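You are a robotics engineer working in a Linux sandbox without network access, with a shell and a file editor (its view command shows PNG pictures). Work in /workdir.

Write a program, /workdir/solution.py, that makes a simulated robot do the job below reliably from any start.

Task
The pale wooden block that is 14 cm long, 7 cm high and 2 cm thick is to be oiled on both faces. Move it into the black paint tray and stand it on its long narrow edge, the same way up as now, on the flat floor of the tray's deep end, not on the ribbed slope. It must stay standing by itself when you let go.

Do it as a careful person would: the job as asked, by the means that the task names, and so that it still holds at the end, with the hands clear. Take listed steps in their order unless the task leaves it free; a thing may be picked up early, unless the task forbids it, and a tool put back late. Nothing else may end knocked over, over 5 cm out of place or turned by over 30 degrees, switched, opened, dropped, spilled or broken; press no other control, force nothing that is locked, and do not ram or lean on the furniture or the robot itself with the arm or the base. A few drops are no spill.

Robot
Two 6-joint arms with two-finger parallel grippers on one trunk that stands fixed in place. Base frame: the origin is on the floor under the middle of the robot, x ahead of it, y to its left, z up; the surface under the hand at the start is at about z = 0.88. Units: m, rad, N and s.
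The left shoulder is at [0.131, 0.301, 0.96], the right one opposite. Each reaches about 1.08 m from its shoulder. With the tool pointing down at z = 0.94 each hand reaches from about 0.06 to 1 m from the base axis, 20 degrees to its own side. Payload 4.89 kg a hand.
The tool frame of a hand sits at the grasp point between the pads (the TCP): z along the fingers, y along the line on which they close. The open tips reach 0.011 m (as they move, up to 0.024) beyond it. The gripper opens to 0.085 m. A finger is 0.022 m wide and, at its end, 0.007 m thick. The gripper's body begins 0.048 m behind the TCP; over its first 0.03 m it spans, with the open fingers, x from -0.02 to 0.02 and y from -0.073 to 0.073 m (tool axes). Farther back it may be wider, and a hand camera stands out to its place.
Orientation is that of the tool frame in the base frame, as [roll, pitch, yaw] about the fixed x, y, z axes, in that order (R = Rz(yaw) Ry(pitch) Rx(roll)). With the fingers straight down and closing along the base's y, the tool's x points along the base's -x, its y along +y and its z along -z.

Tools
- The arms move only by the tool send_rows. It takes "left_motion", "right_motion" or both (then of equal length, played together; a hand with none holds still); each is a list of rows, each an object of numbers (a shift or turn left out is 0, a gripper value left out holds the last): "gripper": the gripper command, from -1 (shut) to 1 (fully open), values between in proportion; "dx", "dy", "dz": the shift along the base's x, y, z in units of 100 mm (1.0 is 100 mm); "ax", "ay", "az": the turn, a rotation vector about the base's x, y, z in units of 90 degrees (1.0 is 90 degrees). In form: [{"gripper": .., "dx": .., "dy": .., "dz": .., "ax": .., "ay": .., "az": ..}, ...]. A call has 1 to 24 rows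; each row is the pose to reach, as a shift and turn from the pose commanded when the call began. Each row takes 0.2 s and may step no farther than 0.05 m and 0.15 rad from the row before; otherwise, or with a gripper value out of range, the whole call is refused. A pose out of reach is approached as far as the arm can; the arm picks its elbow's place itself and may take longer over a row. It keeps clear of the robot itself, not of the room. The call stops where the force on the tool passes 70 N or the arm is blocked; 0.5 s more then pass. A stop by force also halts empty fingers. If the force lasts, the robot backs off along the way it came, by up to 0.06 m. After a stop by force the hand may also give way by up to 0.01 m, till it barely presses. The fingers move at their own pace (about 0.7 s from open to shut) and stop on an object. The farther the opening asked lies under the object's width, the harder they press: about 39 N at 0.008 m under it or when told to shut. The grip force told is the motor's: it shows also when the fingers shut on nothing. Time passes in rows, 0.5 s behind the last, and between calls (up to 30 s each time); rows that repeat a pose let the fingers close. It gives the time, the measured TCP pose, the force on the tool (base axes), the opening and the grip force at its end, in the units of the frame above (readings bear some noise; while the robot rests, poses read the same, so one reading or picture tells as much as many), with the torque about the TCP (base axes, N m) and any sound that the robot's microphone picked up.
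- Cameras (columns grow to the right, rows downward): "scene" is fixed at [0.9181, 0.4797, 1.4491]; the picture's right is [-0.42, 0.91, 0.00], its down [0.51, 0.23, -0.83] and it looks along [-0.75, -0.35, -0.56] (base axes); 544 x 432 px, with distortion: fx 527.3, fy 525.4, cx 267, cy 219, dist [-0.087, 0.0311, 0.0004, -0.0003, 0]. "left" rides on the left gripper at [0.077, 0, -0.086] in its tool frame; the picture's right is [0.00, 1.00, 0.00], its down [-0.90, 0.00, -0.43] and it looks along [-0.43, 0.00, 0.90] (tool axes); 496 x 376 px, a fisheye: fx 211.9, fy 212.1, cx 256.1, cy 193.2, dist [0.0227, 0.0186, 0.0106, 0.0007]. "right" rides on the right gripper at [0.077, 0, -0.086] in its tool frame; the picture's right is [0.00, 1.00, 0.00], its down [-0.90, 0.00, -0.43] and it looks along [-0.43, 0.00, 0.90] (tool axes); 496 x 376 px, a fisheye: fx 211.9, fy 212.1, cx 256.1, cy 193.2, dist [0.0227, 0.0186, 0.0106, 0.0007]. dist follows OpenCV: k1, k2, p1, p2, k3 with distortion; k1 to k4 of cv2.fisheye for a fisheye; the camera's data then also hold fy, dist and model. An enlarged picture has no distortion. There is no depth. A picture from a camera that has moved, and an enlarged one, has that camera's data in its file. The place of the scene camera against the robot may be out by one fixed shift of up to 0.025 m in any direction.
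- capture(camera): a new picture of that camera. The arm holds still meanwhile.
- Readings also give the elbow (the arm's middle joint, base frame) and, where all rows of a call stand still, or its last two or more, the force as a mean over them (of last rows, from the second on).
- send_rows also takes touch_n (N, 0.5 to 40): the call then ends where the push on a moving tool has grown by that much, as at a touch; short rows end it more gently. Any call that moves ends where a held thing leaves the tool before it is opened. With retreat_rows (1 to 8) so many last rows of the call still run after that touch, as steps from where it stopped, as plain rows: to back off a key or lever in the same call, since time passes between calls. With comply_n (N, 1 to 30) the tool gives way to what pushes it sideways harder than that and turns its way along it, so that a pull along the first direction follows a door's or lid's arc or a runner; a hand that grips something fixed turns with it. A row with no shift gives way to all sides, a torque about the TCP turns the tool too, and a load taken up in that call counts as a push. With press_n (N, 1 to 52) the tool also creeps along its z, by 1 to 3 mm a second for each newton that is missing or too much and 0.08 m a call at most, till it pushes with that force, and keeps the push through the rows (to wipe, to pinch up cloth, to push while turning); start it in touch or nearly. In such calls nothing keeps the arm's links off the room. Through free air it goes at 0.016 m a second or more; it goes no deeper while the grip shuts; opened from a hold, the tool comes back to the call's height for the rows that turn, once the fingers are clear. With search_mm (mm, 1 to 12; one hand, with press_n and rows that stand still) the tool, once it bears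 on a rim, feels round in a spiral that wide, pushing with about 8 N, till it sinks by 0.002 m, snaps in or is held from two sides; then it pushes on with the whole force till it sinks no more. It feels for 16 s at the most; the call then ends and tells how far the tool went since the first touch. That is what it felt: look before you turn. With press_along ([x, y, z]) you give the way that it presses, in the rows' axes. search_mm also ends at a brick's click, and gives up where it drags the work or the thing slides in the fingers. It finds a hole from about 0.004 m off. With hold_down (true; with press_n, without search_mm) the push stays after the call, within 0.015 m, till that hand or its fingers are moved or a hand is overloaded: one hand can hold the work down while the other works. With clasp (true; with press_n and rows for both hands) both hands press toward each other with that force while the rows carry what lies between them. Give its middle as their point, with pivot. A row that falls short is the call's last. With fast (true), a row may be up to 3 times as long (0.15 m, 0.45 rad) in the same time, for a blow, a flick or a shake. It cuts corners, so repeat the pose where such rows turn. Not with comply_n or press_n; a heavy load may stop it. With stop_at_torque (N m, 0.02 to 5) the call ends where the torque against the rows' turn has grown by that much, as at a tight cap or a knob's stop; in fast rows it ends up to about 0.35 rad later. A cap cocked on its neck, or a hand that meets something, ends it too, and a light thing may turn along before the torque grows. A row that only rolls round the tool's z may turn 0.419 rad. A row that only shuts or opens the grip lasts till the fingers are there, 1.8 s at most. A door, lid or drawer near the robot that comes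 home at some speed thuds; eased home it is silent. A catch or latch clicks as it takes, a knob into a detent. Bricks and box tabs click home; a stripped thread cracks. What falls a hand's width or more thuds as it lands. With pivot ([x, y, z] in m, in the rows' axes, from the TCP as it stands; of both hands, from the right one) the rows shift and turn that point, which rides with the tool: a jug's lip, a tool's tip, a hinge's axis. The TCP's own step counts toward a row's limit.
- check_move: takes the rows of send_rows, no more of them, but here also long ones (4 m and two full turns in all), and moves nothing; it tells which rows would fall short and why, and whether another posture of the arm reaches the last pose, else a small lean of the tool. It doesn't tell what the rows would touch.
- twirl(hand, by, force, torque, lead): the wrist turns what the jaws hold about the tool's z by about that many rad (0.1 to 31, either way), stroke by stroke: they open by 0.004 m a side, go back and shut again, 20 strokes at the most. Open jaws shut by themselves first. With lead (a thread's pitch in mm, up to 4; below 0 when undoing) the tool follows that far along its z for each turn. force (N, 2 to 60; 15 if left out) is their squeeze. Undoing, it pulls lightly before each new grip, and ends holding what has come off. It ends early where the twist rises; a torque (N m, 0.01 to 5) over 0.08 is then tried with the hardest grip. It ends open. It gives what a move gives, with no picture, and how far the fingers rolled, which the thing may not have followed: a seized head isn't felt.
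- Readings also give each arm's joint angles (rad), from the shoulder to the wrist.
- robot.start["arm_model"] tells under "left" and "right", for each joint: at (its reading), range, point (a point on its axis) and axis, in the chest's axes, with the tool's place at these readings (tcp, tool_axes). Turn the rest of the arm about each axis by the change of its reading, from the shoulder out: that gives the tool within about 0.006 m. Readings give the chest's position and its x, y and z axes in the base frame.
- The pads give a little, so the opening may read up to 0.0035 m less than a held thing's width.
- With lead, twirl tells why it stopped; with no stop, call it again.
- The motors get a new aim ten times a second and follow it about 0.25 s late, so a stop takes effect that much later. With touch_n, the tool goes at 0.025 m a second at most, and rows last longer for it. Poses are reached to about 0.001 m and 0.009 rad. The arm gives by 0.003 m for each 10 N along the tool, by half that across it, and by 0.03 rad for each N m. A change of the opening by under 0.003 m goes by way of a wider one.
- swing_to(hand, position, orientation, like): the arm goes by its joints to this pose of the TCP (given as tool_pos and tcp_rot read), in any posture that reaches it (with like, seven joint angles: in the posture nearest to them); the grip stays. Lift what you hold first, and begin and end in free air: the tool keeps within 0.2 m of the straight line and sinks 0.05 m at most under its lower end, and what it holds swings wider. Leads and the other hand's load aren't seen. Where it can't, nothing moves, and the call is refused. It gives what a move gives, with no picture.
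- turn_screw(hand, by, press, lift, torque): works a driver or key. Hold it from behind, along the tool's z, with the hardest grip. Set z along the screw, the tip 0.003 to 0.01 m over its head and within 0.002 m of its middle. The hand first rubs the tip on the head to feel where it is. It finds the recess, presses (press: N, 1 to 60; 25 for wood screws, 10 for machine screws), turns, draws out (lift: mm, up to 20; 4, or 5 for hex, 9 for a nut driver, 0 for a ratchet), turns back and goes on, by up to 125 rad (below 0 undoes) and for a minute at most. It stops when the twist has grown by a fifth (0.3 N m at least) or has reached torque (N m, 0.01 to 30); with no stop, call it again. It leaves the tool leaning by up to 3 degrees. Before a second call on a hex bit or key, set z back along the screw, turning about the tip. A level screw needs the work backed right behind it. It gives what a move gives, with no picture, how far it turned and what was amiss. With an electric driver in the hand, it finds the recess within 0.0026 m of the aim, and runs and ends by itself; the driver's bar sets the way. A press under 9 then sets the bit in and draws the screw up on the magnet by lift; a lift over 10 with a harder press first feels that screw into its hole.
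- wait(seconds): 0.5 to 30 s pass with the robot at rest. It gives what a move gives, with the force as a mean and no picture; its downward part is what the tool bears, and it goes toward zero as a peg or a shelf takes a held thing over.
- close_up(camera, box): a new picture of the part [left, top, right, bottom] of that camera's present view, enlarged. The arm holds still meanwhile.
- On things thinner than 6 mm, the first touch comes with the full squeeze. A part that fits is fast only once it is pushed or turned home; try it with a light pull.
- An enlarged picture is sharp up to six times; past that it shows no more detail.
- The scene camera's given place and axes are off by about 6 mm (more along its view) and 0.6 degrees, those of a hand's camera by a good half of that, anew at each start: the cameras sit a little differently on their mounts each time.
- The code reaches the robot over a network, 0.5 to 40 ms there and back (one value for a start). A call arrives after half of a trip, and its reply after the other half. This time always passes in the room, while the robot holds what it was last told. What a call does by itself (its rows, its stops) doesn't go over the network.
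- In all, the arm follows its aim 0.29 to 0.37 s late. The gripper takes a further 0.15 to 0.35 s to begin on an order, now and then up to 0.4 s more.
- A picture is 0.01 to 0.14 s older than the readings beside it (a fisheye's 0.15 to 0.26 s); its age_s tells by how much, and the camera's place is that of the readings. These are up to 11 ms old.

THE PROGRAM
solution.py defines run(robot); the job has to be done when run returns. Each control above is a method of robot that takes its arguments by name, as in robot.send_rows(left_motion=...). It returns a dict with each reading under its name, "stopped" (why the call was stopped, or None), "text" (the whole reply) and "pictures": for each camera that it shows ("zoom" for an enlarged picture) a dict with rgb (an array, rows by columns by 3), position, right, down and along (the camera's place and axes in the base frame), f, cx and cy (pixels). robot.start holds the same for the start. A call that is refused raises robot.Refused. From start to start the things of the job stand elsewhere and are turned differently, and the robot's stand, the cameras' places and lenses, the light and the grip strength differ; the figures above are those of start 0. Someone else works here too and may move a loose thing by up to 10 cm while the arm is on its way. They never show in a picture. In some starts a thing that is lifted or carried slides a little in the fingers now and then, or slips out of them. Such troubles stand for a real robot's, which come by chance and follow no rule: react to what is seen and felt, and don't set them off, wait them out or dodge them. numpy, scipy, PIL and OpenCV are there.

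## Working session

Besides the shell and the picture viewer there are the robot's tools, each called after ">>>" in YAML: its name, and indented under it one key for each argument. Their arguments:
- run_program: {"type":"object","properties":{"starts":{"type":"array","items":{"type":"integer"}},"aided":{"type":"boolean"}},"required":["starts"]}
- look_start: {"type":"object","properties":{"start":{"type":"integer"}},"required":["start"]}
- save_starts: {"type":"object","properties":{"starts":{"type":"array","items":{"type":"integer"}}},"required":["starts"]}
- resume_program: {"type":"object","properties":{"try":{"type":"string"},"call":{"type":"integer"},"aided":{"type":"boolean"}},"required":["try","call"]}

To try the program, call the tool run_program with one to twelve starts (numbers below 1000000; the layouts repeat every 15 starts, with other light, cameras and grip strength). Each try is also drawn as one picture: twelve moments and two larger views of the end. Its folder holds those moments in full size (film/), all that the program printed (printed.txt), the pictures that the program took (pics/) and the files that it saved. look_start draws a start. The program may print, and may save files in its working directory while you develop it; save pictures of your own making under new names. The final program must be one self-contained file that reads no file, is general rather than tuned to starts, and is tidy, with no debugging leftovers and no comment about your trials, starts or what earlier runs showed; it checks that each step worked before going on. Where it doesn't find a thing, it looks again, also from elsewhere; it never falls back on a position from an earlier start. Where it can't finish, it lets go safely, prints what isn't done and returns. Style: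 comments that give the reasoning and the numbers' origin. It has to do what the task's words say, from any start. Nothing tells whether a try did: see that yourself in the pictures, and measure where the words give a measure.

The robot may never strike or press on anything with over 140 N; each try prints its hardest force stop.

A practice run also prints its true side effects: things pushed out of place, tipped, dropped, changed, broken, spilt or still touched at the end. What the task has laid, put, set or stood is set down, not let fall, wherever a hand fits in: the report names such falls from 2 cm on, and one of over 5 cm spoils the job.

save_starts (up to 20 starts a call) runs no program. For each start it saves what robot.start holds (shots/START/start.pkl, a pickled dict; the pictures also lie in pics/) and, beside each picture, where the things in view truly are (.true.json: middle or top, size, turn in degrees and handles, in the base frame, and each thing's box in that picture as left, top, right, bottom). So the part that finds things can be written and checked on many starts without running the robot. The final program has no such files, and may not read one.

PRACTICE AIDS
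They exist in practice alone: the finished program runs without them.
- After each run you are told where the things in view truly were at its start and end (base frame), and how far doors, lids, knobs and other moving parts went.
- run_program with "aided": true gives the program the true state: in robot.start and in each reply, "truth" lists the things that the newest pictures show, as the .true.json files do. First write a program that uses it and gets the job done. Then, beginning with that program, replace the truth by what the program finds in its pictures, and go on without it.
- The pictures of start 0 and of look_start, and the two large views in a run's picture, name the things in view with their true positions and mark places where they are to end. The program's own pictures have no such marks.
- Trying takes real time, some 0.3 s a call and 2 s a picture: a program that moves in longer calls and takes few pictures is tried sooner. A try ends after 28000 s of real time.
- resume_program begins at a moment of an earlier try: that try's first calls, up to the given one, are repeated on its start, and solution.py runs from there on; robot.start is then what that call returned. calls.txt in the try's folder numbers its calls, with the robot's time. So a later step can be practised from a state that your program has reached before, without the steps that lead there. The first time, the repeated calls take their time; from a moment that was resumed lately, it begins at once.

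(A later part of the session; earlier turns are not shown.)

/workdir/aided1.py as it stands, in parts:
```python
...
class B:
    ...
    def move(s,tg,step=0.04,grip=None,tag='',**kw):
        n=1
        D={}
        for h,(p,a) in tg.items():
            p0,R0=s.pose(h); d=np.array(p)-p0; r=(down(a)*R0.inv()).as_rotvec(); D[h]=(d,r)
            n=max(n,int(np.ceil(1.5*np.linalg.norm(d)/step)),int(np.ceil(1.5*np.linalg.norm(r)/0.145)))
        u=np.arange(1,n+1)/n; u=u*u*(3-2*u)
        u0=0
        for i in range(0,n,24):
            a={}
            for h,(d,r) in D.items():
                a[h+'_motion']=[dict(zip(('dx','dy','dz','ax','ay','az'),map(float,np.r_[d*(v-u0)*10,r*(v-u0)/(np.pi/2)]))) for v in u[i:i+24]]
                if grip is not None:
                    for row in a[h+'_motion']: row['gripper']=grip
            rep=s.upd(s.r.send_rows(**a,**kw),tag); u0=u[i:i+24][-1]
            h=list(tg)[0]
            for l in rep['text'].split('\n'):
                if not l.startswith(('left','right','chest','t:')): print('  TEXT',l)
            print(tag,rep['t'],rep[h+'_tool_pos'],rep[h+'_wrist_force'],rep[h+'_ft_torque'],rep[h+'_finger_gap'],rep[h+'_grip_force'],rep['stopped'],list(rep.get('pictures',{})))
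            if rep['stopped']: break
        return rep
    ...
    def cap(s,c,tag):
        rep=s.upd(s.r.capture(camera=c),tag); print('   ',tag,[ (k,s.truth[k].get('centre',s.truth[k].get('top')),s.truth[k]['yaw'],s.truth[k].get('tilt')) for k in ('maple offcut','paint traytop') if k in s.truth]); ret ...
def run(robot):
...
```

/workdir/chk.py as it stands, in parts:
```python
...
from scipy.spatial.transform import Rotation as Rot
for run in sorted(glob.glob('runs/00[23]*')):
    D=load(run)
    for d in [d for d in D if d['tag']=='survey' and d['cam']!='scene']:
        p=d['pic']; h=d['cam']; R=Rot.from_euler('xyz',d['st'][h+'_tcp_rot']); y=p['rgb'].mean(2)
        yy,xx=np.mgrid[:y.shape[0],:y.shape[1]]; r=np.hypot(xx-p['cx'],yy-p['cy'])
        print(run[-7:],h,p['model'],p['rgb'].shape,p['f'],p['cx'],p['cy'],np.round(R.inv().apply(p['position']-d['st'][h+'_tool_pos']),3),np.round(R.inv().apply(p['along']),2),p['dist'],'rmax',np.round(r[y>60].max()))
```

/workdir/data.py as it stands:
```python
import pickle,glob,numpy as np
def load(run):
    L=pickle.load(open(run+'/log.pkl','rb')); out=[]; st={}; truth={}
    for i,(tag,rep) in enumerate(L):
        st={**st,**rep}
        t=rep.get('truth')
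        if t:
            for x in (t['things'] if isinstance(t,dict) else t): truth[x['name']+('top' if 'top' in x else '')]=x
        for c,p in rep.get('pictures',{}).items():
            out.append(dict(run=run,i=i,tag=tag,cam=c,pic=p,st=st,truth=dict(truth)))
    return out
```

View /workdir/pics/s.png

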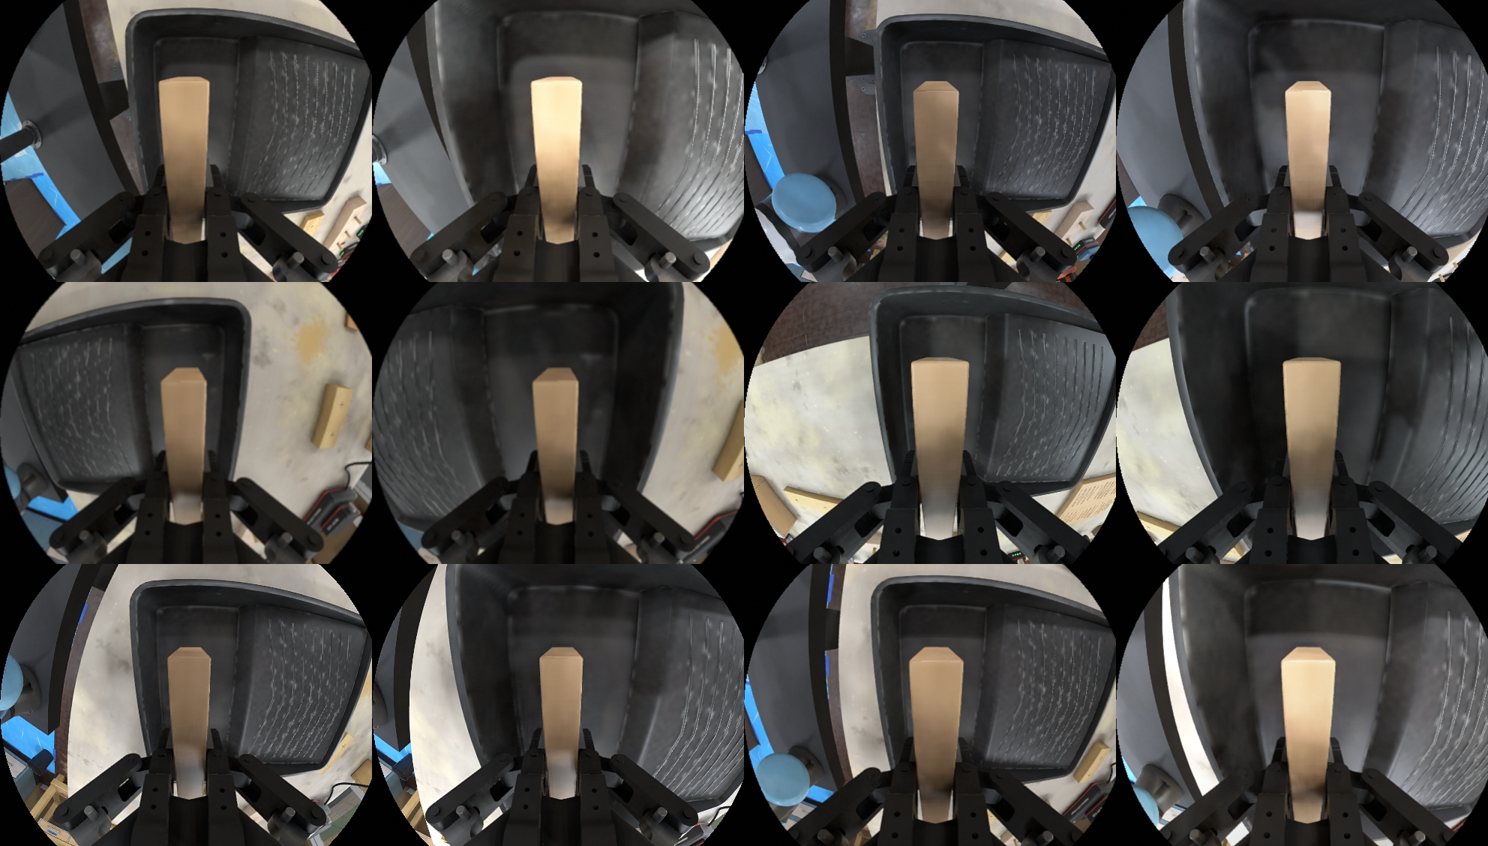

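```bash
mkdir -p /workdir/src; cd /workdir; cat > src/a_vision.py <<'E'
import itertools
from collections import namedtuple

import cv2
import numpy as np
from scipy.ndimage import map_coordinates
from scipy.spatial.transform import Rotation as Rot

# Sizes in metres.  The bench height and the block's size are the task's (the
# fingers read the "2 cm" as 0.019); the tray was measured, its floor by touch.
BENCH_Z = 0.88
LENGTH, THICK, HEIGHT = 0.14, 0.019, 0.07
TRAY_LENGTH, TRAY_WIDTH, TRAY_HEIGHT = 0.34, 0.28, 0.065
TRAY_DRAFT = 0.018               # the walls lean in by this much from rim to foot
RIM_Z = BENCH_Z + TRAY_HEIGHT
FLOOR_Z = BENCH_Z + 0.004
# The tray's x runs from the deep end to the slope, from the tray's middle.
FLOOR_X, FLOOR_HALF_WIDTH = (-0.150, -0.055), 0.115
UP = np.array([0.0, 0.0, 1.0])


class Pose(namedtuple("Pose", "pos axes")):
    """A place and a rotation matrix.  Block: x long, y through, z up."""

    def at(self, local):
        return self.pos + np.asarray(local) @ self.axes.T

    def local(self, point):
        return (np.asarray(point) - self.pos) @ self.axes

    def __matmul__(self, other):
        return Pose(self.at(other.pos), self.axes @ other.axes)

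    def inverse(self):
        return Pose(self.local(np.zeros(3)), self.axes.T)

    @property
    def yaw(self):
        return np.arctan2(self.axes[1, 0], self.axes[0, 0])


def turn(vector):
    return Rot.from_rotvec(vector).as_matrix()


def wrap(angle, period=2 * np.pi):
    return (angle + period / 2) % period - period / 2


def unit(v):
    return v / np.maximum(np.linalg.norm(v, axis=-1, keepdims=True), 1e-9)


def grid(*ranges):
    return np.array(list(itertools.product(*ranges)), float)


def ramp(value, low, high):
    return np.clip((value - low) / (high - low), 0, 1)


# ------------------------------------------------------------------ seeing

class View:
    """One picture of a hand camera, turned into maps of "wood" and "black"."""

    def __init__(self, picture, tool, gap, cast=None):
        self.picture = picture
        self.pos = np.array(picture["position"], float)
        self.axes = np.array([picture[k] for k in ("right", "down", "along")], float)
        rgb = cv2.GaussianBlur(picture["rgb"].astype(np.float32), (0, 0), 0.8)
        self.seen = self._unhidden(rgb.shape[:2], tool, gap)
        self.light = rgb.mean(axis=2)
        # Log ratios of the channels don't change in shadow (+8 calms the noise
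        # in the dark).  The bench fills most of the bright half of a picture
        # from high up and so gives the camera's colour cast; closer pictures
        # are handed that cast.
        log = np.log(rgb + 8)
        chroma = log[..., :2] - log[..., 1:]
        bright = self.seen & (self.light > np.percentile(self.light[self.seen], 55))
        self.cast = np.median(chroma[bright], axis=0) if cast is None else cast
        red, yellow = np.moveaxis(chroma - self.cast, 2, 0)
        level = np.clip(np.percentile(self.light[self.seen], 85), 150, 230)
        # Maple is 0.08 to 0.2 redder and 0.15 to 0.3 yellower than the bench.
        # Stains are only yellower, plastic is far yellower, the floor is dark.
        self.wood = (np.minimum(ramp(red, 0.015, 0.085), ramp(yellow, 0.03, 0.15))
                     * ramp(yellow, 0.65, 0.5) * ramp(self.light / level, 0.25, 0.45))
        # The tray is under half as bright as the bench, and not brown as the floor is.
        brown = ramp(cv2.GaussianBlur(red, (0, 0), 1.5), 0.02, 0.12)
        self.black = ramp(self.light / level, 0.7, 0.4) * (1 - 0.7 * brown)

    def _unhidden(self, shape, tool, gap):
        """Pixels inside the lens's circle that the hand's own gripper leaves free."""
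        rows, cols = np.indices(shape)
        radius = np.hypot(cols - self.picture["cx"], rows - self.picture["cy"])
        free = (radius < 1.18 * self.picture["f"]).astype(np.uint8)
        inner, tip = gap / 2 - 0.002, 0.028 - 0.012 * (gap / 0.085) ** 2
        parts = [grid((-0.045, 0.045), (-0.045, 0.045), (-0.09, -0.062))]
        for side in (-1, 1):
            pad = grid((-0.013, 0.013), (inner, inner + 0.014), (tip - 0.045, tip))
            knuckle = grid((-0.022, 0.022), (inner, inner + 0.034), (tip - 0.046,))
            root = grid((-0.024, 0.024), (0.008, 0.078), (-0.075,))
            parts += [pad * (1, side, 1), np.vstack([knuckle, root]) * (1, side, 1)]
        for part in parts:
            # Straight edges bend in a fisheye, hence the points between the corners.
            points = np.concatenate([part[:, None] * s + part * (1 - s) for s in (0.25, 0.5)])
            pixels = self.project(tool.at(points.reshape(-1, 3)))
            cv2.fillConvexPoly(free, cv2.convexHull(pixels.astype(np.int32)), 0)
        return free.astype(bool)

    def project(self, points):
        """Pixels of base-frame points (OpenCV's fisheye model)."""
        p = self.picture
        v = (points - self.pos) @ self.axes.T
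        r = np.maximum(np.hypot(v[..., 0], v[..., 1]), 1e-9)
        angle = np.arctan2(r, v[..., 2])
        bent = angle * np.polyval([*p["dist"][::-1], 1], angle ** 2) / r
        return np.stack([p["cx"] + p["f"] * bent * v[..., 0],
                         p["cy"] + p["fy"] * bent * v[..., 1]], axis=-1)

    def sample(self, image, points, smooth=False):
        """The image's values at the points, and whether each is in sight."""
        pixels = self.project(points)
        rows, cols = image.shape
        x, y = np.clip(pixels[..., 0], 0, cols - 1), np.clip(pixels[..., 1], 0, rows - 1)
        i, j = np.rint(y).astype(int), np.rint(x).astype(int)
        seen = self.seen[i, j] & (x == pixels[..., 0]) & (y == pixels[..., 1])
        return (map_coordinates(image, [y, x], order=1) if smooth else image[i, j]), seen


class Solid:
    """A box, or a box that narrows downward, whose outline is matched to a colour map."""

    def __init__(self, colour, size, draft=0.0):
        self.colour = colour
        signs = grid((-1, 1), (-1, 1), (-1, 1))
        self.corners = signs * size / 2 - draft * signs * (1, 1, 0) * (signs[:, 2:] < 0)
        pairs = [(a, b) for a, b in itertools.combinations(range(8), 2)
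                 if np.sum(signs[a] != signs[b]) == 1]
        start, end = self.corners[np.array(pairs).T]
        self.lengths = np.linalg.norm(end - start, axis=1)
        self.directions = unit(end - start)
        self.start, self.end = start, end
        # For each edge, the outward normals of the two faces that meet in it.
        self.normals = np.array([[self._normal(signs[:, k] == signs[a, k])
                                  for k in range(3) if signs[a, k] == signs[b, k]]
                                 for a, b in pairs])

    def _normal(self, on_face):
        a, b, c, _ = self.corners[on_face]
        normal = unit(np.cross(b - a, c - a))
        return normal * np.sign(normal @ a)

    def outline(self, view, pos, axes, count):
        """For many poses: points on the edges, outward steps of one pixel, and weights.

        The weight is the length in pixels that a point stands for, and zero on
        edges that aren't part of the outline.
        """
        eye = np.einsum("hi,hij->hj", view.pos - pos, axes)
        facing = np.einsum("efi,hei->hef", self.normals, eye[:, None] - self.start) > 0
        # The corners are rounded or blurred, so the edges' ends are left out.
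        share = np.linspace(0.1, 0.9, count)[:, None]
        points = self.start[:, None] + (self.end - self.start)[:, None] * share
        ray = points - eye[:, None, None]
        pixel = np.linalg.norm(ray, axis=-1) / view.picture["f"]
        across = np.cross(self.directions[:, None], unit(ray))
        weight = ((facing[..., 0] != facing[..., 1]) * self.lengths / count)[..., None]
        weight = weight * np.linalg.norm(across, axis=-1) / pixel
        out = unit(across) * (np.sign(np.sum(across * points, axis=-1)) * pixel)[..., None]
        back = axes.transpose(0, 2, 1)
        return (points.reshape(-1, 3) @ back + pos[:, None],
                out.reshape(len(pos), -1, 3) @ back, weight.reshape(len(pos), -1))

    def match(self, views, pos, axes, reach=2.5, count=8):
        """Per pose, the shares of the outline that show as a colour edge and that are in sight."""
        edge, sight = np.zeros((2, len(pos)))
        for view in views:
            points, out, weight = self.outline(view, pos, axes, count)
            image = getattr(view, self.colour)
            inside, seen_in = view.sample(image, points - reach * out)
            outside, seen_out = view.sample(image, points + reach * out)
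            weight = weight / weight.sum(axis=1, keepdims=True) * (seen_in & seen_out)
            edge += np.sum(weight * (inside - outside), axis=1) / len(views)
            sight += weight.sum(axis=1) / len(views)
        return edge, sight

    def quality(self, views, pose):
        """Share of the outline in sight that shows as an edge; low if little is in sight."""
        edge, sight = self.match(views, pose.pos[None], pose.axes[None], 3.0)
        return edge[0] / max(sight[0], 0.3)

    def refine(self, views, pose, freedom):
        """Pull the outline onto the nearest colour edges (robust Gauss-Newton).

        freedom: the expected error of the given pose along, then about, its own axes.
        """
        freedom, change = np.array(freedom, float), np.zeros(6)
        for reach in (10, 8, 6, 4, 3, 3):
            offsets = np.arange(-reach, reach + 0.1, 0.5)
            normal, pull = np.eye(6), -change
            for view in views:
                points, out, weight = (a[0] for a in self.outline(
                    view, pose.pos[None], pose.axes[None], 16))
                points, out, weight = points[weight > 0], out[weight > 0], weight[weight > 0]
                span = np.arange(-reach - 2, reach + 2.1, 0.5)[:, None]
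                values, seen = view.sample(getattr(view, self.colour),
                                           points[:, None] + span * out[:, None], True)
                # The fall of the colour over 4 pixels; its centre of mass is the edge.
                fall = values[:, :-8] - values[:, 8:]
                strength = fall.max(axis=1).clip(0)
                peak = offsets[np.argmax(fall - 0.02 * np.abs(offsets), axis=1)]
                mass = (fall - 0.6 * strength[:, None]).clip(0) * (np.abs(offsets - peak[:, None]) <= 3)
                miss = mass @ offsets / (mass.sum(axis=1) + 1e-9)
                weight = (np.minimum(weight / 5, 1) * ramp(strength, 0.2, 0.6) * seen.all(axis=1)
                          / (1 + (2 * miss / reach) ** 2))
                per_metre = out @ pose.axes / np.sum(out * out, axis=1, keepdims=True)
                slope = np.hstack([per_metre, np.cross(pose.local(points), per_metre)]) * freedom
                normal += slope.T @ (slope * weight[:, None])
                pull += slope.T @ (miss * weight)
            step = np.linalg.solve(normal, pull)
            change += step
            pose = pose @ Pose((step * freedom)[:3], turn((step * freedom)[3:]))
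        return pose

    def search(self, views, places, turns, freedom, keep=6):
        """The best fit among all places and turns: (pose, quality)."""
        def coloured(points):
            """Where no view contradicts the colour and at least one shows it."""
            values, seen = np.array([v.sample(getattr(v, self.colour), points) for v in views]).swapaxes(0, 1)
            return np.all((values > 0.3) | (seen == 0), axis=0), np.any(seen > 0, axis=0)

        # Cheap tests first: the middle, then points two thirds out to the corners.
        places = places[np.logical_and(*coloured(places))]
        p, t = np.indices((len(places), len(turns))).reshape(2, -1)
        misses = np.zeros(len(p), int)
        for corner in self.corners * 0.66:
            misses += ~coloured(places[p] + (turns @ corner)[t])[0]
            p, t, misses = (a[misses <= 2] for a in (p, t, misses))
        if len(p) == 0:
            return None, 0.0
        pos, axes = places[p], turns[t]
        # Outline in sight counts for a pose where over a third of it is an edge, else against.
        merit = np.concatenate([np.dot((1, -0.3), self.match(views, pos[i:i + 2000], axes[i:i + 2000], 4.0, 3))
                                for i in range(0, len(pos), 2000)])
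        fits = []
        for _ in range(keep):
            best = np.argmax(merit)
            pose = self.refine(views, Pose(pos[best], axes[best]), freedom)
            fits.append((np.dot((1, -0.3), self.match(views, pose.pos[None], pose.axes[None]))[0], pose))
            alike = np.abs(np.sum(axes * axes[best], axis=1)).min(axis=1) > 0.95
            merit[alike & (np.linalg.norm(pos - pos[best], axis=1) < 0.03)] = -np.inf
        pose = max(fits, key=lambda fit: fit[0])[1]
        return pose, self.quality(views, pose)


BLOCK = Solid("wood", (LENGTH, THICK, HEIGHT))
TRAY = Solid("black", (TRAY_LENGTH, TRAY_WIDTH, TRAY_HEIGHT), TRAY_DRAFT)
# Expected errors for Solid.refine.  What stands on the bench only shifts and yaws.
STANDING = (0.02, 0.02, 0.0, 0.0, 0.0, 0.2)
FREE = (0.02, 0.02, 0.02, 0.2, 0.2, 0.2)


def yaws(step_degrees):
    return turn(np.radians(np.arange(0, 180, step_degrees))[:, None] * UP)


def places_around(point, half_x, half_y, step, heights):
    return grid(point[0] + np.arange(-half_x, half_x + step / 2, step),
                point[1] + np.arange(-half_y, half_y + step / 2, step), heights)


def ribbing(views, tray):
    """How much finer texture the tray's +x end shows than its -x end (log ratio)."""
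    patch = grid(np.linspace(0.075, 0.125, 14), np.linspace(-0.08, 0.08, 30), (-0.01,))
    total = 0.0
    for view in views:
        log = np.log(view.light + 8)
        detail = np.abs(log - cv2.GaussianBlur(log, (0, 0), 2.0))
        rough = []
        for end in (1, -1):
            values, seen = view.sample(detail, tray.at(patch * (end, 1, 1)))
            rough.append(np.median(values[seen]) if seen.mean() > 0.5 else np.nan)
        if np.isfinite(rough).all():
            total += np.log(rough[0] / rough[1])
    return total
E
cat > t1.py <<'E'
import sys,time; sys.path.insert(0,'src')
from a_vision import *
from data import *
from PIL import Image
def mk(d,casts):
    h=d['cam']; st=d['st']
    v=View(d['pic'],Pose(np.array(st[h+'_tool_pos']),Rot.from_euler('xyz',st[h+'_tcp_rot']).as_matrix()),st[h+'_finger_gap'],casts.get(h))
    casts.setdefault(h,v.cast); return v
def draw(v,items=(),img=None):
    im=(v.picture['rgb'] if img is None else np.repeat((img*255)[...,None],3,2)).astype(np.uint8).copy(); im[~v.seen]=im[~v.seen]//2+np.array([0,0,90],np.uint8)
    for S,p in items:
        if p is None: continue
        pts,out,w=S.outline(v,p.pos[None],p.axes[None],14)
        for x,y in v.project(pts[w>0]):
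            if abs(x)<2000 and abs(y)<2000: cv2.circle(im,(int(round(x)),int(round(y))),1,(255,0,0) if S is BLOCK else (0,255,0),-1)
    return im
def err(p,t):
    if p is None: return None
    return np.round((p.pos-t['centre'])*1000).astype(int).tolist(),round(float(np.degrees(wrap(p.yaw-np.radians(t['yaw']),np.pi))),1)
if __name__=='__main__':
  rows=[]
  for run in sorted(glob.glob('runs/00[23]*')):
    D=[d for d in load(run) if d['cam']!='scene' and d['tag']!='start']; casts={}
    V=[mk(d,casts) for d in D]; T=D[1]['truth']
    t0=time.time()
    b,q=BLOCK.search(V[:2],places_around((0.55,0),0.32,0.7,0.008,[0.915]),yaws(10),STANDING); t1=time.time()
    tr,qt=TRAY.search(V[:2],places_around((0.55,0),0.3,0.6,0.012,[0.9125]),yaws(6),STANDING,3); t2=time.time()
    print(run[-7:],'B',err(b,T['maple offcut']),round(q,2),round(t1-t0,1),'T',err(tr,T['paint tray']),round(qt,2),round(t2-t1,1),'rib',round(ribbing(V[:2],tr)*np.cos(tr.yaw-np.radians(T['paint tray']['yaw'])),2),end=' | ')
    for v in V[2:5]:
        bb,q=BLOCK.search([v],places_around(b.pos,0.12,0.12,0.005,[0.915]),yaws(6),(0.02,0.02,0.005,0,0,0.2),3)
        print(err(bb,T['maple offcut']),round(q,2),end=' ')
    print()
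    rows.append(np.hstack([draw(V[0],[(BLOCK,b),(TRAY,tr)],V[0].wood),draw(V[1],[(BLOCK,b),(TRAY,tr)],V[1].black),draw(V[4],[(BLOCK,bb)]),draw(V[7],[],V[7].wood)]))
  Image.fromarray(np.vstack(rows[:4])).save('pics/s.png')
E
python t1.py
```

```text
_start0 B ([-2, 5, 0], -0.1) 0.88 0.4 T ([-1, -1, 0], 0.3) 0.79 0.3 rib 3.12 | ([1, 4, 2], 0.5) 0.97 ([2, 3, 3], 0.3) 0.99 ([1, 4, 4], 0.3) 0.94 
_start5 B ([-3, -2, 0], -0.3) 0.9 0.2 T ([-2, 3, 0], 0.8) 0.76 0.2 rib 0.69 | ([-1, -2, 2], -0.3) 0.97 ([0, -2, 3], -0.3) 0.97 ([0, -2, 5], -0.2) 0.83 
_start1 B ([2, -3, 0], -0.3) 0.88 0.3 T ([1, -2, 0], -0.3) 0.85 0.2 rib 2.59 | ([1, -1, 4], -0.5) 0.95 ([-7, 7, 8], -0.6) 0.87 ([1, -2, 5], -0.8) 0.89 
start10 B ([-4, 0, 0], -0.4) 0.9 0.5 T ([-4, 4, -1], 0.5) 0.69 0.6 rib 0.58 | ([-4, 5, 6], 0.2) 0.98 ([-3, 5, 6], 0.2) 0.96 ([-10, 12, 6], 0.2) 0.82 
start11 B ([-1, -2, 0], -0.6) 0.91 0.1 T ([-2, 4, 0], 0.2) 0.8 0.2 rib 2.38 | ([-1, 0, -3], -0.5) 0.96 ([1, -1, 0], -0.5) 0.93 ([0, -1, -2], -0.6) 0.89 
start12 B ([-1, -3, 0], 0.9) 0.87 0.3 T ([-7, -3, 0], 0.4) 0.67 0.4 rib 2.58 | ([0, -3, 1], 0.5) 0.83 ([0, -3, 4], 0.4) 0.78 ([-10, -14, 4], -0.0) 0.69 
start13 B ([0, -4, 0], 0.7) 0.71 0.5 T ([-4, 5, 0], -0.3) 0.75 0.3 rib 2.24 | ([4, 5, -11], 0.6) 0.82 ([3, 5, -11], 0.2) 0.81 ([2, 5, -9], 0.2) 0.89 
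_start2 B ([4, 0, 0], -0.1) 0.71 0.4 T ([-3, -7, 0], 0.4) 0.74 0.2 rib 2.75 | ([5, 2, 0], 0.2) 0.97 ([5, 3, 3], 0.0) 0.96 ([3, 2, 3], -0.0) 0.9 
_start3 B ([-4, -3, 0], -0.2) 0.87 0.5 T ([-4, 2, 0], 0.0) 0.85 0.3 rib 1.52 | ([-1, -5, -5], -0.2) 0.96 ([1, -5, -1], -0.2) 0.95 ([0, -5, -4], 0.1) 0.85 
_start4 B ([-4, -5, 0], -0.6) 0.73 0.3 T ([-7, -2, 0], -0.1) 0.64 0.3 rib 3.06 | ([-4, 2, 0], -0.7) 0.95 ([-4, 1, 2], -0.8) 0.9 ([-8, 15, 0], -0.4) 0.85 
_start6 B ([1, 0, 0], -0.2) 0.86 0.2 T ([-2, 5, 0], -0.2) 0.79 0.3 rib 3.12 | ([2, 1, -10], 0.0) 0.87 ([3, 1, -5], 0.0) 0.93 ([2, 1, -7], -0.4) 0.85 
_start7 B ([2, -1, 0], -0.1) 0.89 0.3 T ([4, 3, 0], -0.2) 0.66 0.2 rib 1.79 | ([0, -3, -9], -0.1) 0.99 ([1, -3, -8], -0.2) 0.98 ([1, -3, -8], -0.2) 0.95 
_start8 B ([-4, -2, 0], -0.2) 0.82 0.3 T ([-7, -8, 0], 0.6) 0.75 0.3 rib 3.65 | ([-1, 0, -3], 0.5) 0.97 ([0, -2, -2], 0.4) 0.91 ([0, -1, -1], 0.2) 0.94 
_start9 B ([2, -1, 0], -0.4) 0.8 0.3 T ([0, -2, -1], 0.0) 0.69 0.3 rib 2.91 | ([0, -1, -5], 0.2) 0.96 ([1, 0, -5], 0.2) 0.91 ([0, 0, -5], -0.0) 0.91 
```

View /workdir/pics/s.png

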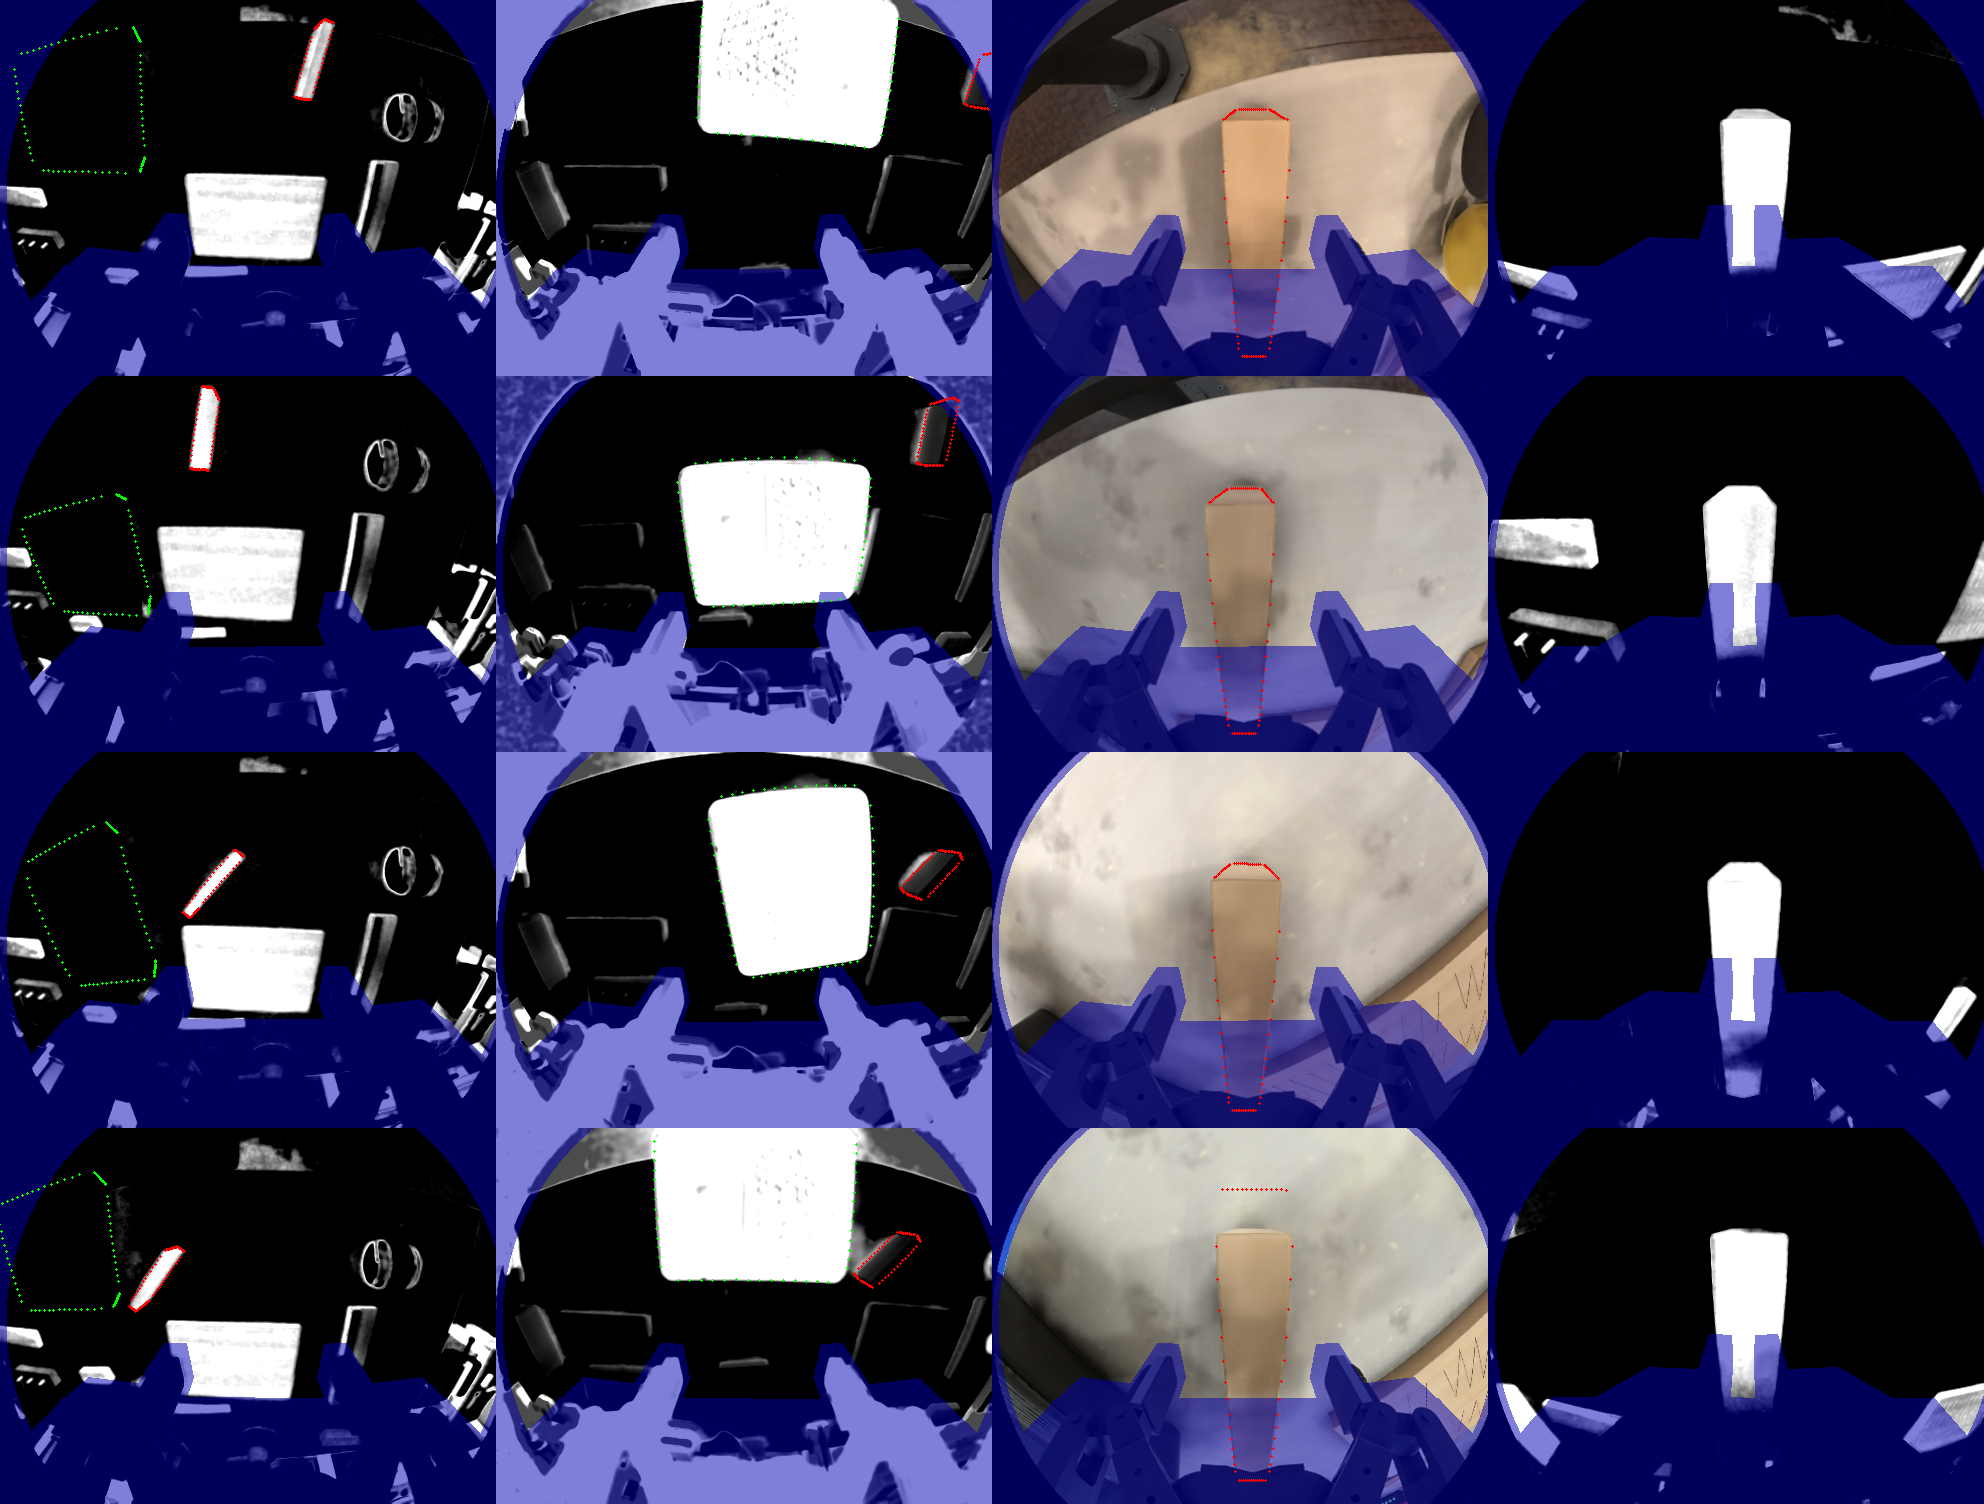

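```bash
cd /workdir; python - <<'E'
s=open('src/a_vision.py').read()
s=s.replace("parts = [grid((-0.045, 0.045), (-0.045, 0.045), (-0.09, -0.062))]","parts = [grid((-0.036, 0.036), (-0.022, 0.022), (-0.09, -0.062))]")
s=s.replace("pad = grid((-0.013, 0.013), (inner, inner + 0.014), (tip - 0.045, tip))","pad = grid((-0.013, 0.013), (inner, inner + 0.014), (tip - 0.045, tip))")
s=s.replace("def outline(self, view, pos, axes, count):","def outline(self, view, pos, axes, count, coarse=0.0):")
s=s.replace('''outward steps of one pixel, and weights.

        The weight is the length in pixels that a point stands for, and zero on
        edges that aren't part of the outline.''','''outward steps, and weights.

        A step is one pixel, or `coarse` metres where that is more.  The weight is
        the length in steps that a point stands for, and zero off the outline.''')
s=s.replace('pixel = np.linalg.norm(ray, axis=-1) / view.picture["f"]','pixel = np.maximum(np.linalg.norm(ray, axis=-1) / view.picture["f"], coarse)')
s=s.replace("def match(self, views, pos, axes, reach=2.5, count=8):","def match(self, views, pos, axes, reach=3.0, count=8, coarse=0.0005):")
s=s.replace("self.outline(view, pos, axes, count)","self.outline(view, pos, axes, count, coarse)")
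s=s.replace("pose.axes[None], 3.0)","pose.axes[None])")
s=s.replace("for reach in (10, 8, 6, 4, 3, 3):","for reach, coarse in ((10, 0.0015), (8, 0.0012), (6, 0.0009), (5, 0.0006), (4, 0.0004), (3, 0), (3, 0)):")
s=s.replace("pose.axes[None], 16))","pose.axes[None], 24, coarse))")
s=s.replace("4.0, 3))","4.0, 3, 0.001))")
open('src/a_vision.py','w').write(s)
E
cat > t2.py <<'E'
from t1 import *
for run in sorted(glob.glob('runs/00[23]*')):
    D=[d for d in load(run) if d['cam']!='scene' and d['tag']!='start']; casts={}
    V=[mk(d,casts) for d in D]; T=D[1]['truth']
    tr=Pose(np.array(T['paint tray']['centre']),turn(np.radians(T['paint tray']['yaw'])*UP))
    print(run[-7:],'rib',[round(float(ribbing([v],tr)),1) for v in V[:2]+V[7:9]],end=' ')
    for d,v in zip(D,V):
        if d['cam']=='left' and d['tag'] in('shut','lift','carry','lower','touch') and d['st']['left_finger_gap']>0.01:
            t=d['truth']['maple offcut']; p=Pose(np.array(t['centre']),turn(np.radians(t['yaw'])*UP))
            tool=Rot.from_euler('xyz',d['st']['left_tcp_rot']).as_matrix()
            if p.axes[:,0]@tool[:,0]<0: p=p@Pose(np.zeros(3),turn(np.pi*UP))
            f=BLOCK.refine([v],p@Pose(np.array([0.004,0,-0.004]),turn([0,0.05,0])),(0.02,0.005,0.02,0.005,0.2,0.01)); e=p.inverse()@f
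            print(np.round(np.r_[e.pos*1000,np.degrees(Rot.from_matrix(e.axes).as_rotvec()[1])]).astype(int),round(BLOCK.quality([v],f),1),end=' ')
    print()
E
python t1.py | cut -d'|' -f2; python t2.py
```

```text
 ([1, 4, 2], 0.4) 0.97 ([2, 3, 1], 0.4) 0.98 ([1, 4, 4], 0.3) 0.88 
 ([-1, -2, 2], -0.3) 0.97 ([0, -2, 3], -0.3) 0.97 ([0, -2, 5], -0.4) 0.72 
 ([1, -1, 4], -0.5) 0.95 ([1, -1, 6], -0.4) 0.91 ([1, -2, 5], -0.9) 0.85 
 ([-4, 5, 6], 0.2) 0.98 ([-3, 5, 6], 0.2) 0.94 ([-2, 4, 6], -0.4) 0.91 
 ([-1, 0, -2], -0.5) 0.96 ([1, -1, -4], -0.5) 0.9 ([4, -3, -3], -0.7) 0.75 
 ([0, -3, 1], 0.5) 0.82 ([0, -3, 3], 0.4) 0.74 ([0, -3, 4], -0.0) 0.86 
 ([4, 5, -11], 0.6) 0.82 ([3, 5, -11], 0.3) 0.81 ([2, 5, -10], 0.4) 0.91 
 None 0.0 None 0.0 None 0.0 
 ([-1, -5, -4], -0.2) 0.96 ([1, -5, -6], -0.3) 0.94 ([0, -5, -6], -0.3) 0.84 
 ([-4, 2, 0], -0.8) 0.95 ([-4, 1, 1], -0.8) 0.86 ([-4, 1, 0], -0.7) 0.86 
 ([2, 1, -9], 0.0) 0.87 ([3, 1, -10], 0.0) 0.93 ([1, 1, -8], -0.1) 0.89 
 ([0, -3, -9], -0.1) 0.99 ([1, -3, -9], -0.2) 0.98 ([1, -3, -8], -0.4) 0.94 
 ([-1, 0, -3], 0.4) 0.97 ([0, -1, -3], 0.4) 0.86 ([0, -1, 0], 0.2) 0.79 
 ([0, -1, -5], 0.2) 0.96 ([1, 0, -6], 0.2) 0.88 ([0, 1, -5], 0.2) 0.8 
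_start0 rib [1.8, 1.2, 2.0, -0.8] [ 0 -4  4  0] 0.9 [ 0 -4  2  0] 1.0 [ 0 -4  4  0] 0.9 [ 0 -3  3  0] 0.9 [ 0 -4  3  0] 0.9 [ 0 -4  3  0] 0.9 
_start5 rib [-0.8, 1.5, 2.2, 1.1] [ 0  1  4 -1] 0.8 [ 0  1  5 -1] 0.8 [ 0  2  6 -1] 1.0 [ 1  2  5 -1] 1.0 [ 0  2  6 -1] 1.0 [ 1  1  7 -1] 1.0 
_start1 rib [1.1, 1.5, 3.1, 0.0] [-1 -1  5 -1] 0.8 [-2 -1  4 -1] 0.8 [ 0  0  5 -1] 1.0 [ 0  0  5 -1] 1.0 [ 0  0  6 -1] 1.0 [-1  1  3  0] 0.8 
start10 rib [-0.9, 1.4, 2.4, 1.8] [ 4 -1  8  1] 0.9 [ 4 -2  7  1] 1.0 [ 4 -2  8  1] 1.0 [ 4 -1  8  1] 1.0 [ 4 -1  7  0] 1.0 [ 4 -2  8  0] 1.0 
start11 rib [1.4, 1.1, 2.2, -1.0] [-1  0 -3 -1] 0.8 [ 0  1 -3  0] 0.8 [ 0  0 -3  0] 1.0 [ 0  0 -2  0] 1.0 [ 0  0 -2  0] 1.0 [ 0  0 -2  0] 1.0 
start12 rib [1.0, 1.9, 0.0, 0.0] [2 2 5 2] 0.8 
start13 rib [0.4, 1.9, 0.4, 1.0] [ -6   1 -10  -2] 0.8 [ -6   1 -11  -1] 0.8 
_start2 rib [1.5, 1.3, 2.2, -0.9] [-4 -2  2  0] 0.8 [-4 -2  1  0] 0.9 [-3 -1  2 -1] 1.0 [-3 -2  2 -1] 1.0 [-3 -2  3  0] 1.0 [-4 -2  3  0] 1.0 
_start3 rib [-0.0, 1.6, 2.0, -0.1] [-3  4 -4 -1] 0.8 [-3  4 -6  0] 0.8 [-3  4 -5  0] 1.0 [-3  3 -5  0] 1.0 [-2  4 -3  0] 1.0 [-2  4 -4 -1] 1.0 
_start4 rib [1.7, 1.4, 2.5, 0.1] [3 2 1 1] 1.0 [3 2 0 1] 1.0 [4 3 0 0] 1.0 [5 2 0 0] 1.0 [4 3 0 0] 1.0 [4 3 2 0] 0.6 
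_start6 rib [1.4, 1.7, 2.1, -0.9] [-2  0 -8 -1] 0.9 [-2 -1 -9  0] 0.8 [-2 -1 -7  0] 1.0 [-2 -1 -7  0] 1.0 [-2 -1 -7  0] 1.0 [-1 -1 -6  0] 1.0 
_start7 rib [-0.4, 1.7, 2.6, 0.6] [-2  1 -8  0] 0.9 [ -2   1 -10  -1] 1.0 [ -1   1 -10  -1] 1.0 [ -1   1 -10  -1] 1.0 [-2  1 -9 -1] 1.0 [-1  2 -8 -1] 1.0 
_start8 rib [2.2, 1.3, 2.5, -0.4] [ 0  1 -1 -1] 0.8 [ 0  0 -2  0] 0.8 [ 0  0 -1 -1] 1.0 [ 1  0 -1 -1] 1.0 [0 0 0 0] 1.0 [ 0  0  0 -1] 1.0 
_start9 rib [1.3, 1.6, 2.5, 0.2] [-1 -1 -5 -1] 0.9 [-2  0 -7 -1] 1.0 [ 0  0 -7 -1] 1.0 [ 0  0 -6 -1] 1.0 [ 0  0 -6  0] 1.0 [ 0  0 -6  0] 1.0 
```

```bash
cd /workdir; cat > t3.py <<'E'
from t1 import *
D=[d for d in load('runs/003_start2') if d['cam']!='scene' and d['tag']!='start']; casts={}
V=[mk(d,casts) for d in D[:2]]; T=D[1]['truth']
b,q=BLOCK.search(V[:2],places_around((0.55,0),0.32,0.7,0.008,[0.915]),yaws(10),STANDING); print(b,q)
t=T['maple offcut']; p=Pose(np.array(t['centre']),turn(np.radians(t['yaw'])*UP)); p=BLOCK.refine(V,p,STANDING)
for x in (b,p): print([BLOCK.match([v],x.pos[None],x.axes[None]) for v in V])
Image.fromarray(np.vstack([np.hstack([draw(v,[(BLOCK,b),(BLOCK,p)],v.wood) for v in V]),np.hstack([draw(v,[]) for v in V])])).save('pics/s.png')
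E
python t3.py
```

```text
Pose(pos=array([ 0.65197916, -0.37799564,  0.915     ]), axes=array([[ 0.26584091, -0.96401691,  0.        ],
       [ 0.96401691,  0.26584091,  0.        ],
       [ 0.        ,  0.        ,  1.        ]])) 0.5271396475879576
[(array([0.53165443]), array([0.92972323])), (array([0.4855792]), array([1.]))]
[(array([0.70241957]), array([1.])), (array([0.]), array([0.]))]
```

View /workdir/pics/s.png

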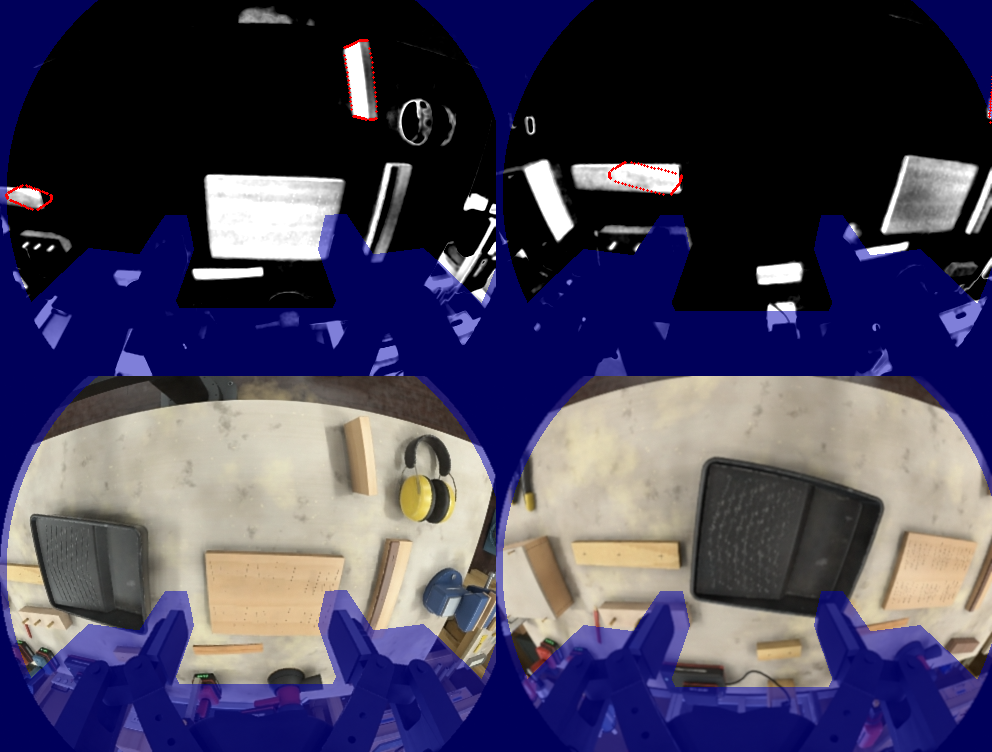

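>>> save_starts:
  starts: [15,16,17,18,19,20,21,22,24,25,26,27,28,30,31,32,34,35,37,39]

```text
shots/15: start.pkl, pics/000_scene.true.json, pics/000_right.true.json, pics/000_left.true.json
shots/16: start.pkl, pics/000_scene.true.json, pics/000_right.true.json, pics/000_left.true.json
shots/17: start.pkl, pics/000_scene.true.json, pics/000_right.true.json, pics/000_left.true.json
shots/18: start.pkl, pics/000_scene.true.json, pics/000_right.true.json, pics/000_left.true.json
shots/19: start.pkl, pics/000_scene.true.json, pics/000_right.true.json, pics/000_left.true.json
shots/20: start.pkl, pics/000_scene.true.json, pics/000_right.true.json, pics/000_left.true.json
shots/21: start.pkl, pics/000_scene.true.json, pics/000_right.true.json, pics/000_left.true.json
shots/22: start.pkl, pics/000_scene.true.json, pics/000_right.true.json, pics/000_left.true.json
shots/24: start.pkl, pics/000_scene.true.json, pics/000_right.true.json, pics/000_left.true.json
shots/25: start.pkl, pics/000_scene.true.json, pics/000_right.true.json, pics/000_left.true.json
shots/26: start.pkl, pics/000_scene.true.json, pics/000_right.true.json, pics/000_left.true.json
shots/27: start.pkl, pics/000_scene.true.json, pics/000_right.true.json, pics/000_left.true.json
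shots/28: start.pkl, pics/000_scene.true.json, pics/000_right.true.json, pics/000_left.true.json
shots/30: start.pkl, pics/000_scene.true.json, pics/000_right.true.json, pics/000_left.true.json
shots/31: start.pkl, pics/000_scene.true.json, pics/000_right.true.json, pics/000_left.true.json
shots/32: start.pkl, pics/000_scene.true.json, pics/000_right.true.json, pics/000_left.true.json
shots/34: start.pkl, pics/000_scene.true.json, pics/000_right.true.json, pics/000_left.true.json
shots/35: start.pkl, pics/000_scene.true.json, pics/000_right.true.json, pics/000_left.true.json
shots/37: start.pkl, pics/000_scene.true.json, pics/000_right.true.json, pics/000_left.true.json
shots/39: start.pkl, pics/000_scene.true.json, pics/000_right.true.json, pics/000_left.true.json
```

>>> save_starts:
  starts: [40,41,42,43,45,46,47,49,50,52,55,56,57,58,60,61,62,64,65,67]

```text
shots/40: start.pkl, pics/000_scene.true.json, pics/000_right.true.json, pics/000_left.true.json
shots/41: start.pkl, pics/000_scene.true.json, pics/000_right.true.json, pics/000_left.true.json
shots/42: start.pkl, pics/000_scene.true.json, pics/000_right.true.json, pics/000_left.true.json
shots/43: start.pkl, pics/000_scene.true.json, pics/000_right.true.json, pics/000_left.true.json
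shots/45: start.pkl, pics/000_scene.true.json, pics/000_right.true.json, pics/000_left.true.json
shots/46: start.pkl, pics/000_scene.true.json, pics/000_right.true.json, pics/000_left.true.json
shots/47: start.pkl, pics/000_scene.true.json, pics/000_right.true.json, pics/000_left.true.json
shots/49: start.pkl, pics/000_scene.true.json, pics/000_right.true.json, pics/000_left.true.json
shots/50: start.pkl, pics/000_scene.true.json, pics/000_right.true.json, pics/000_left.true.json
shots/52: start.pkl, pics/000_scene.true.json, pics/000_right.true.json, pics/000_left.true.json
shots/55: start.pkl, pics/000_scene.true.json, pics/000_right.true.json, pics/000_left.true.json
shots/56: start.pkl, pics/000_scene.true.json, pics/000_right.true.json, pics/000_left.true.json
shots/57: start.pkl, pics/000_scene.true.json, pics/000_right.true.json, pics/000_left.true.json
shots/58: start.pkl, pics/000_scene.true.json, pics/000_right.true.json, pics/000_left.true.json
shots/60: start.pkl, pics/000_scene.true.json, pics/000_right.true.json, pics/000_left.true.json
shots/61: start.pkl, pics/000_scene.true.json, pics/000_right.true.json, pics/000_left.true.json
shots/62: start.pkl, pics/000_scene.true.json, pics/000_right.true.json, pics/000_left.true.json
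shots/64: start.pkl, pics/000_scene.true.json, pics/000_right.true.json, pics/000_left.true.json
shots/65: start.pkl, pics/000_scene.true.json, pics/000_right.true.json, pics/000_left.true.json
shots/67: start.pkl, pics/000_scene.true.json, pics/000_right.true.json, pics/000_left.true.json
```

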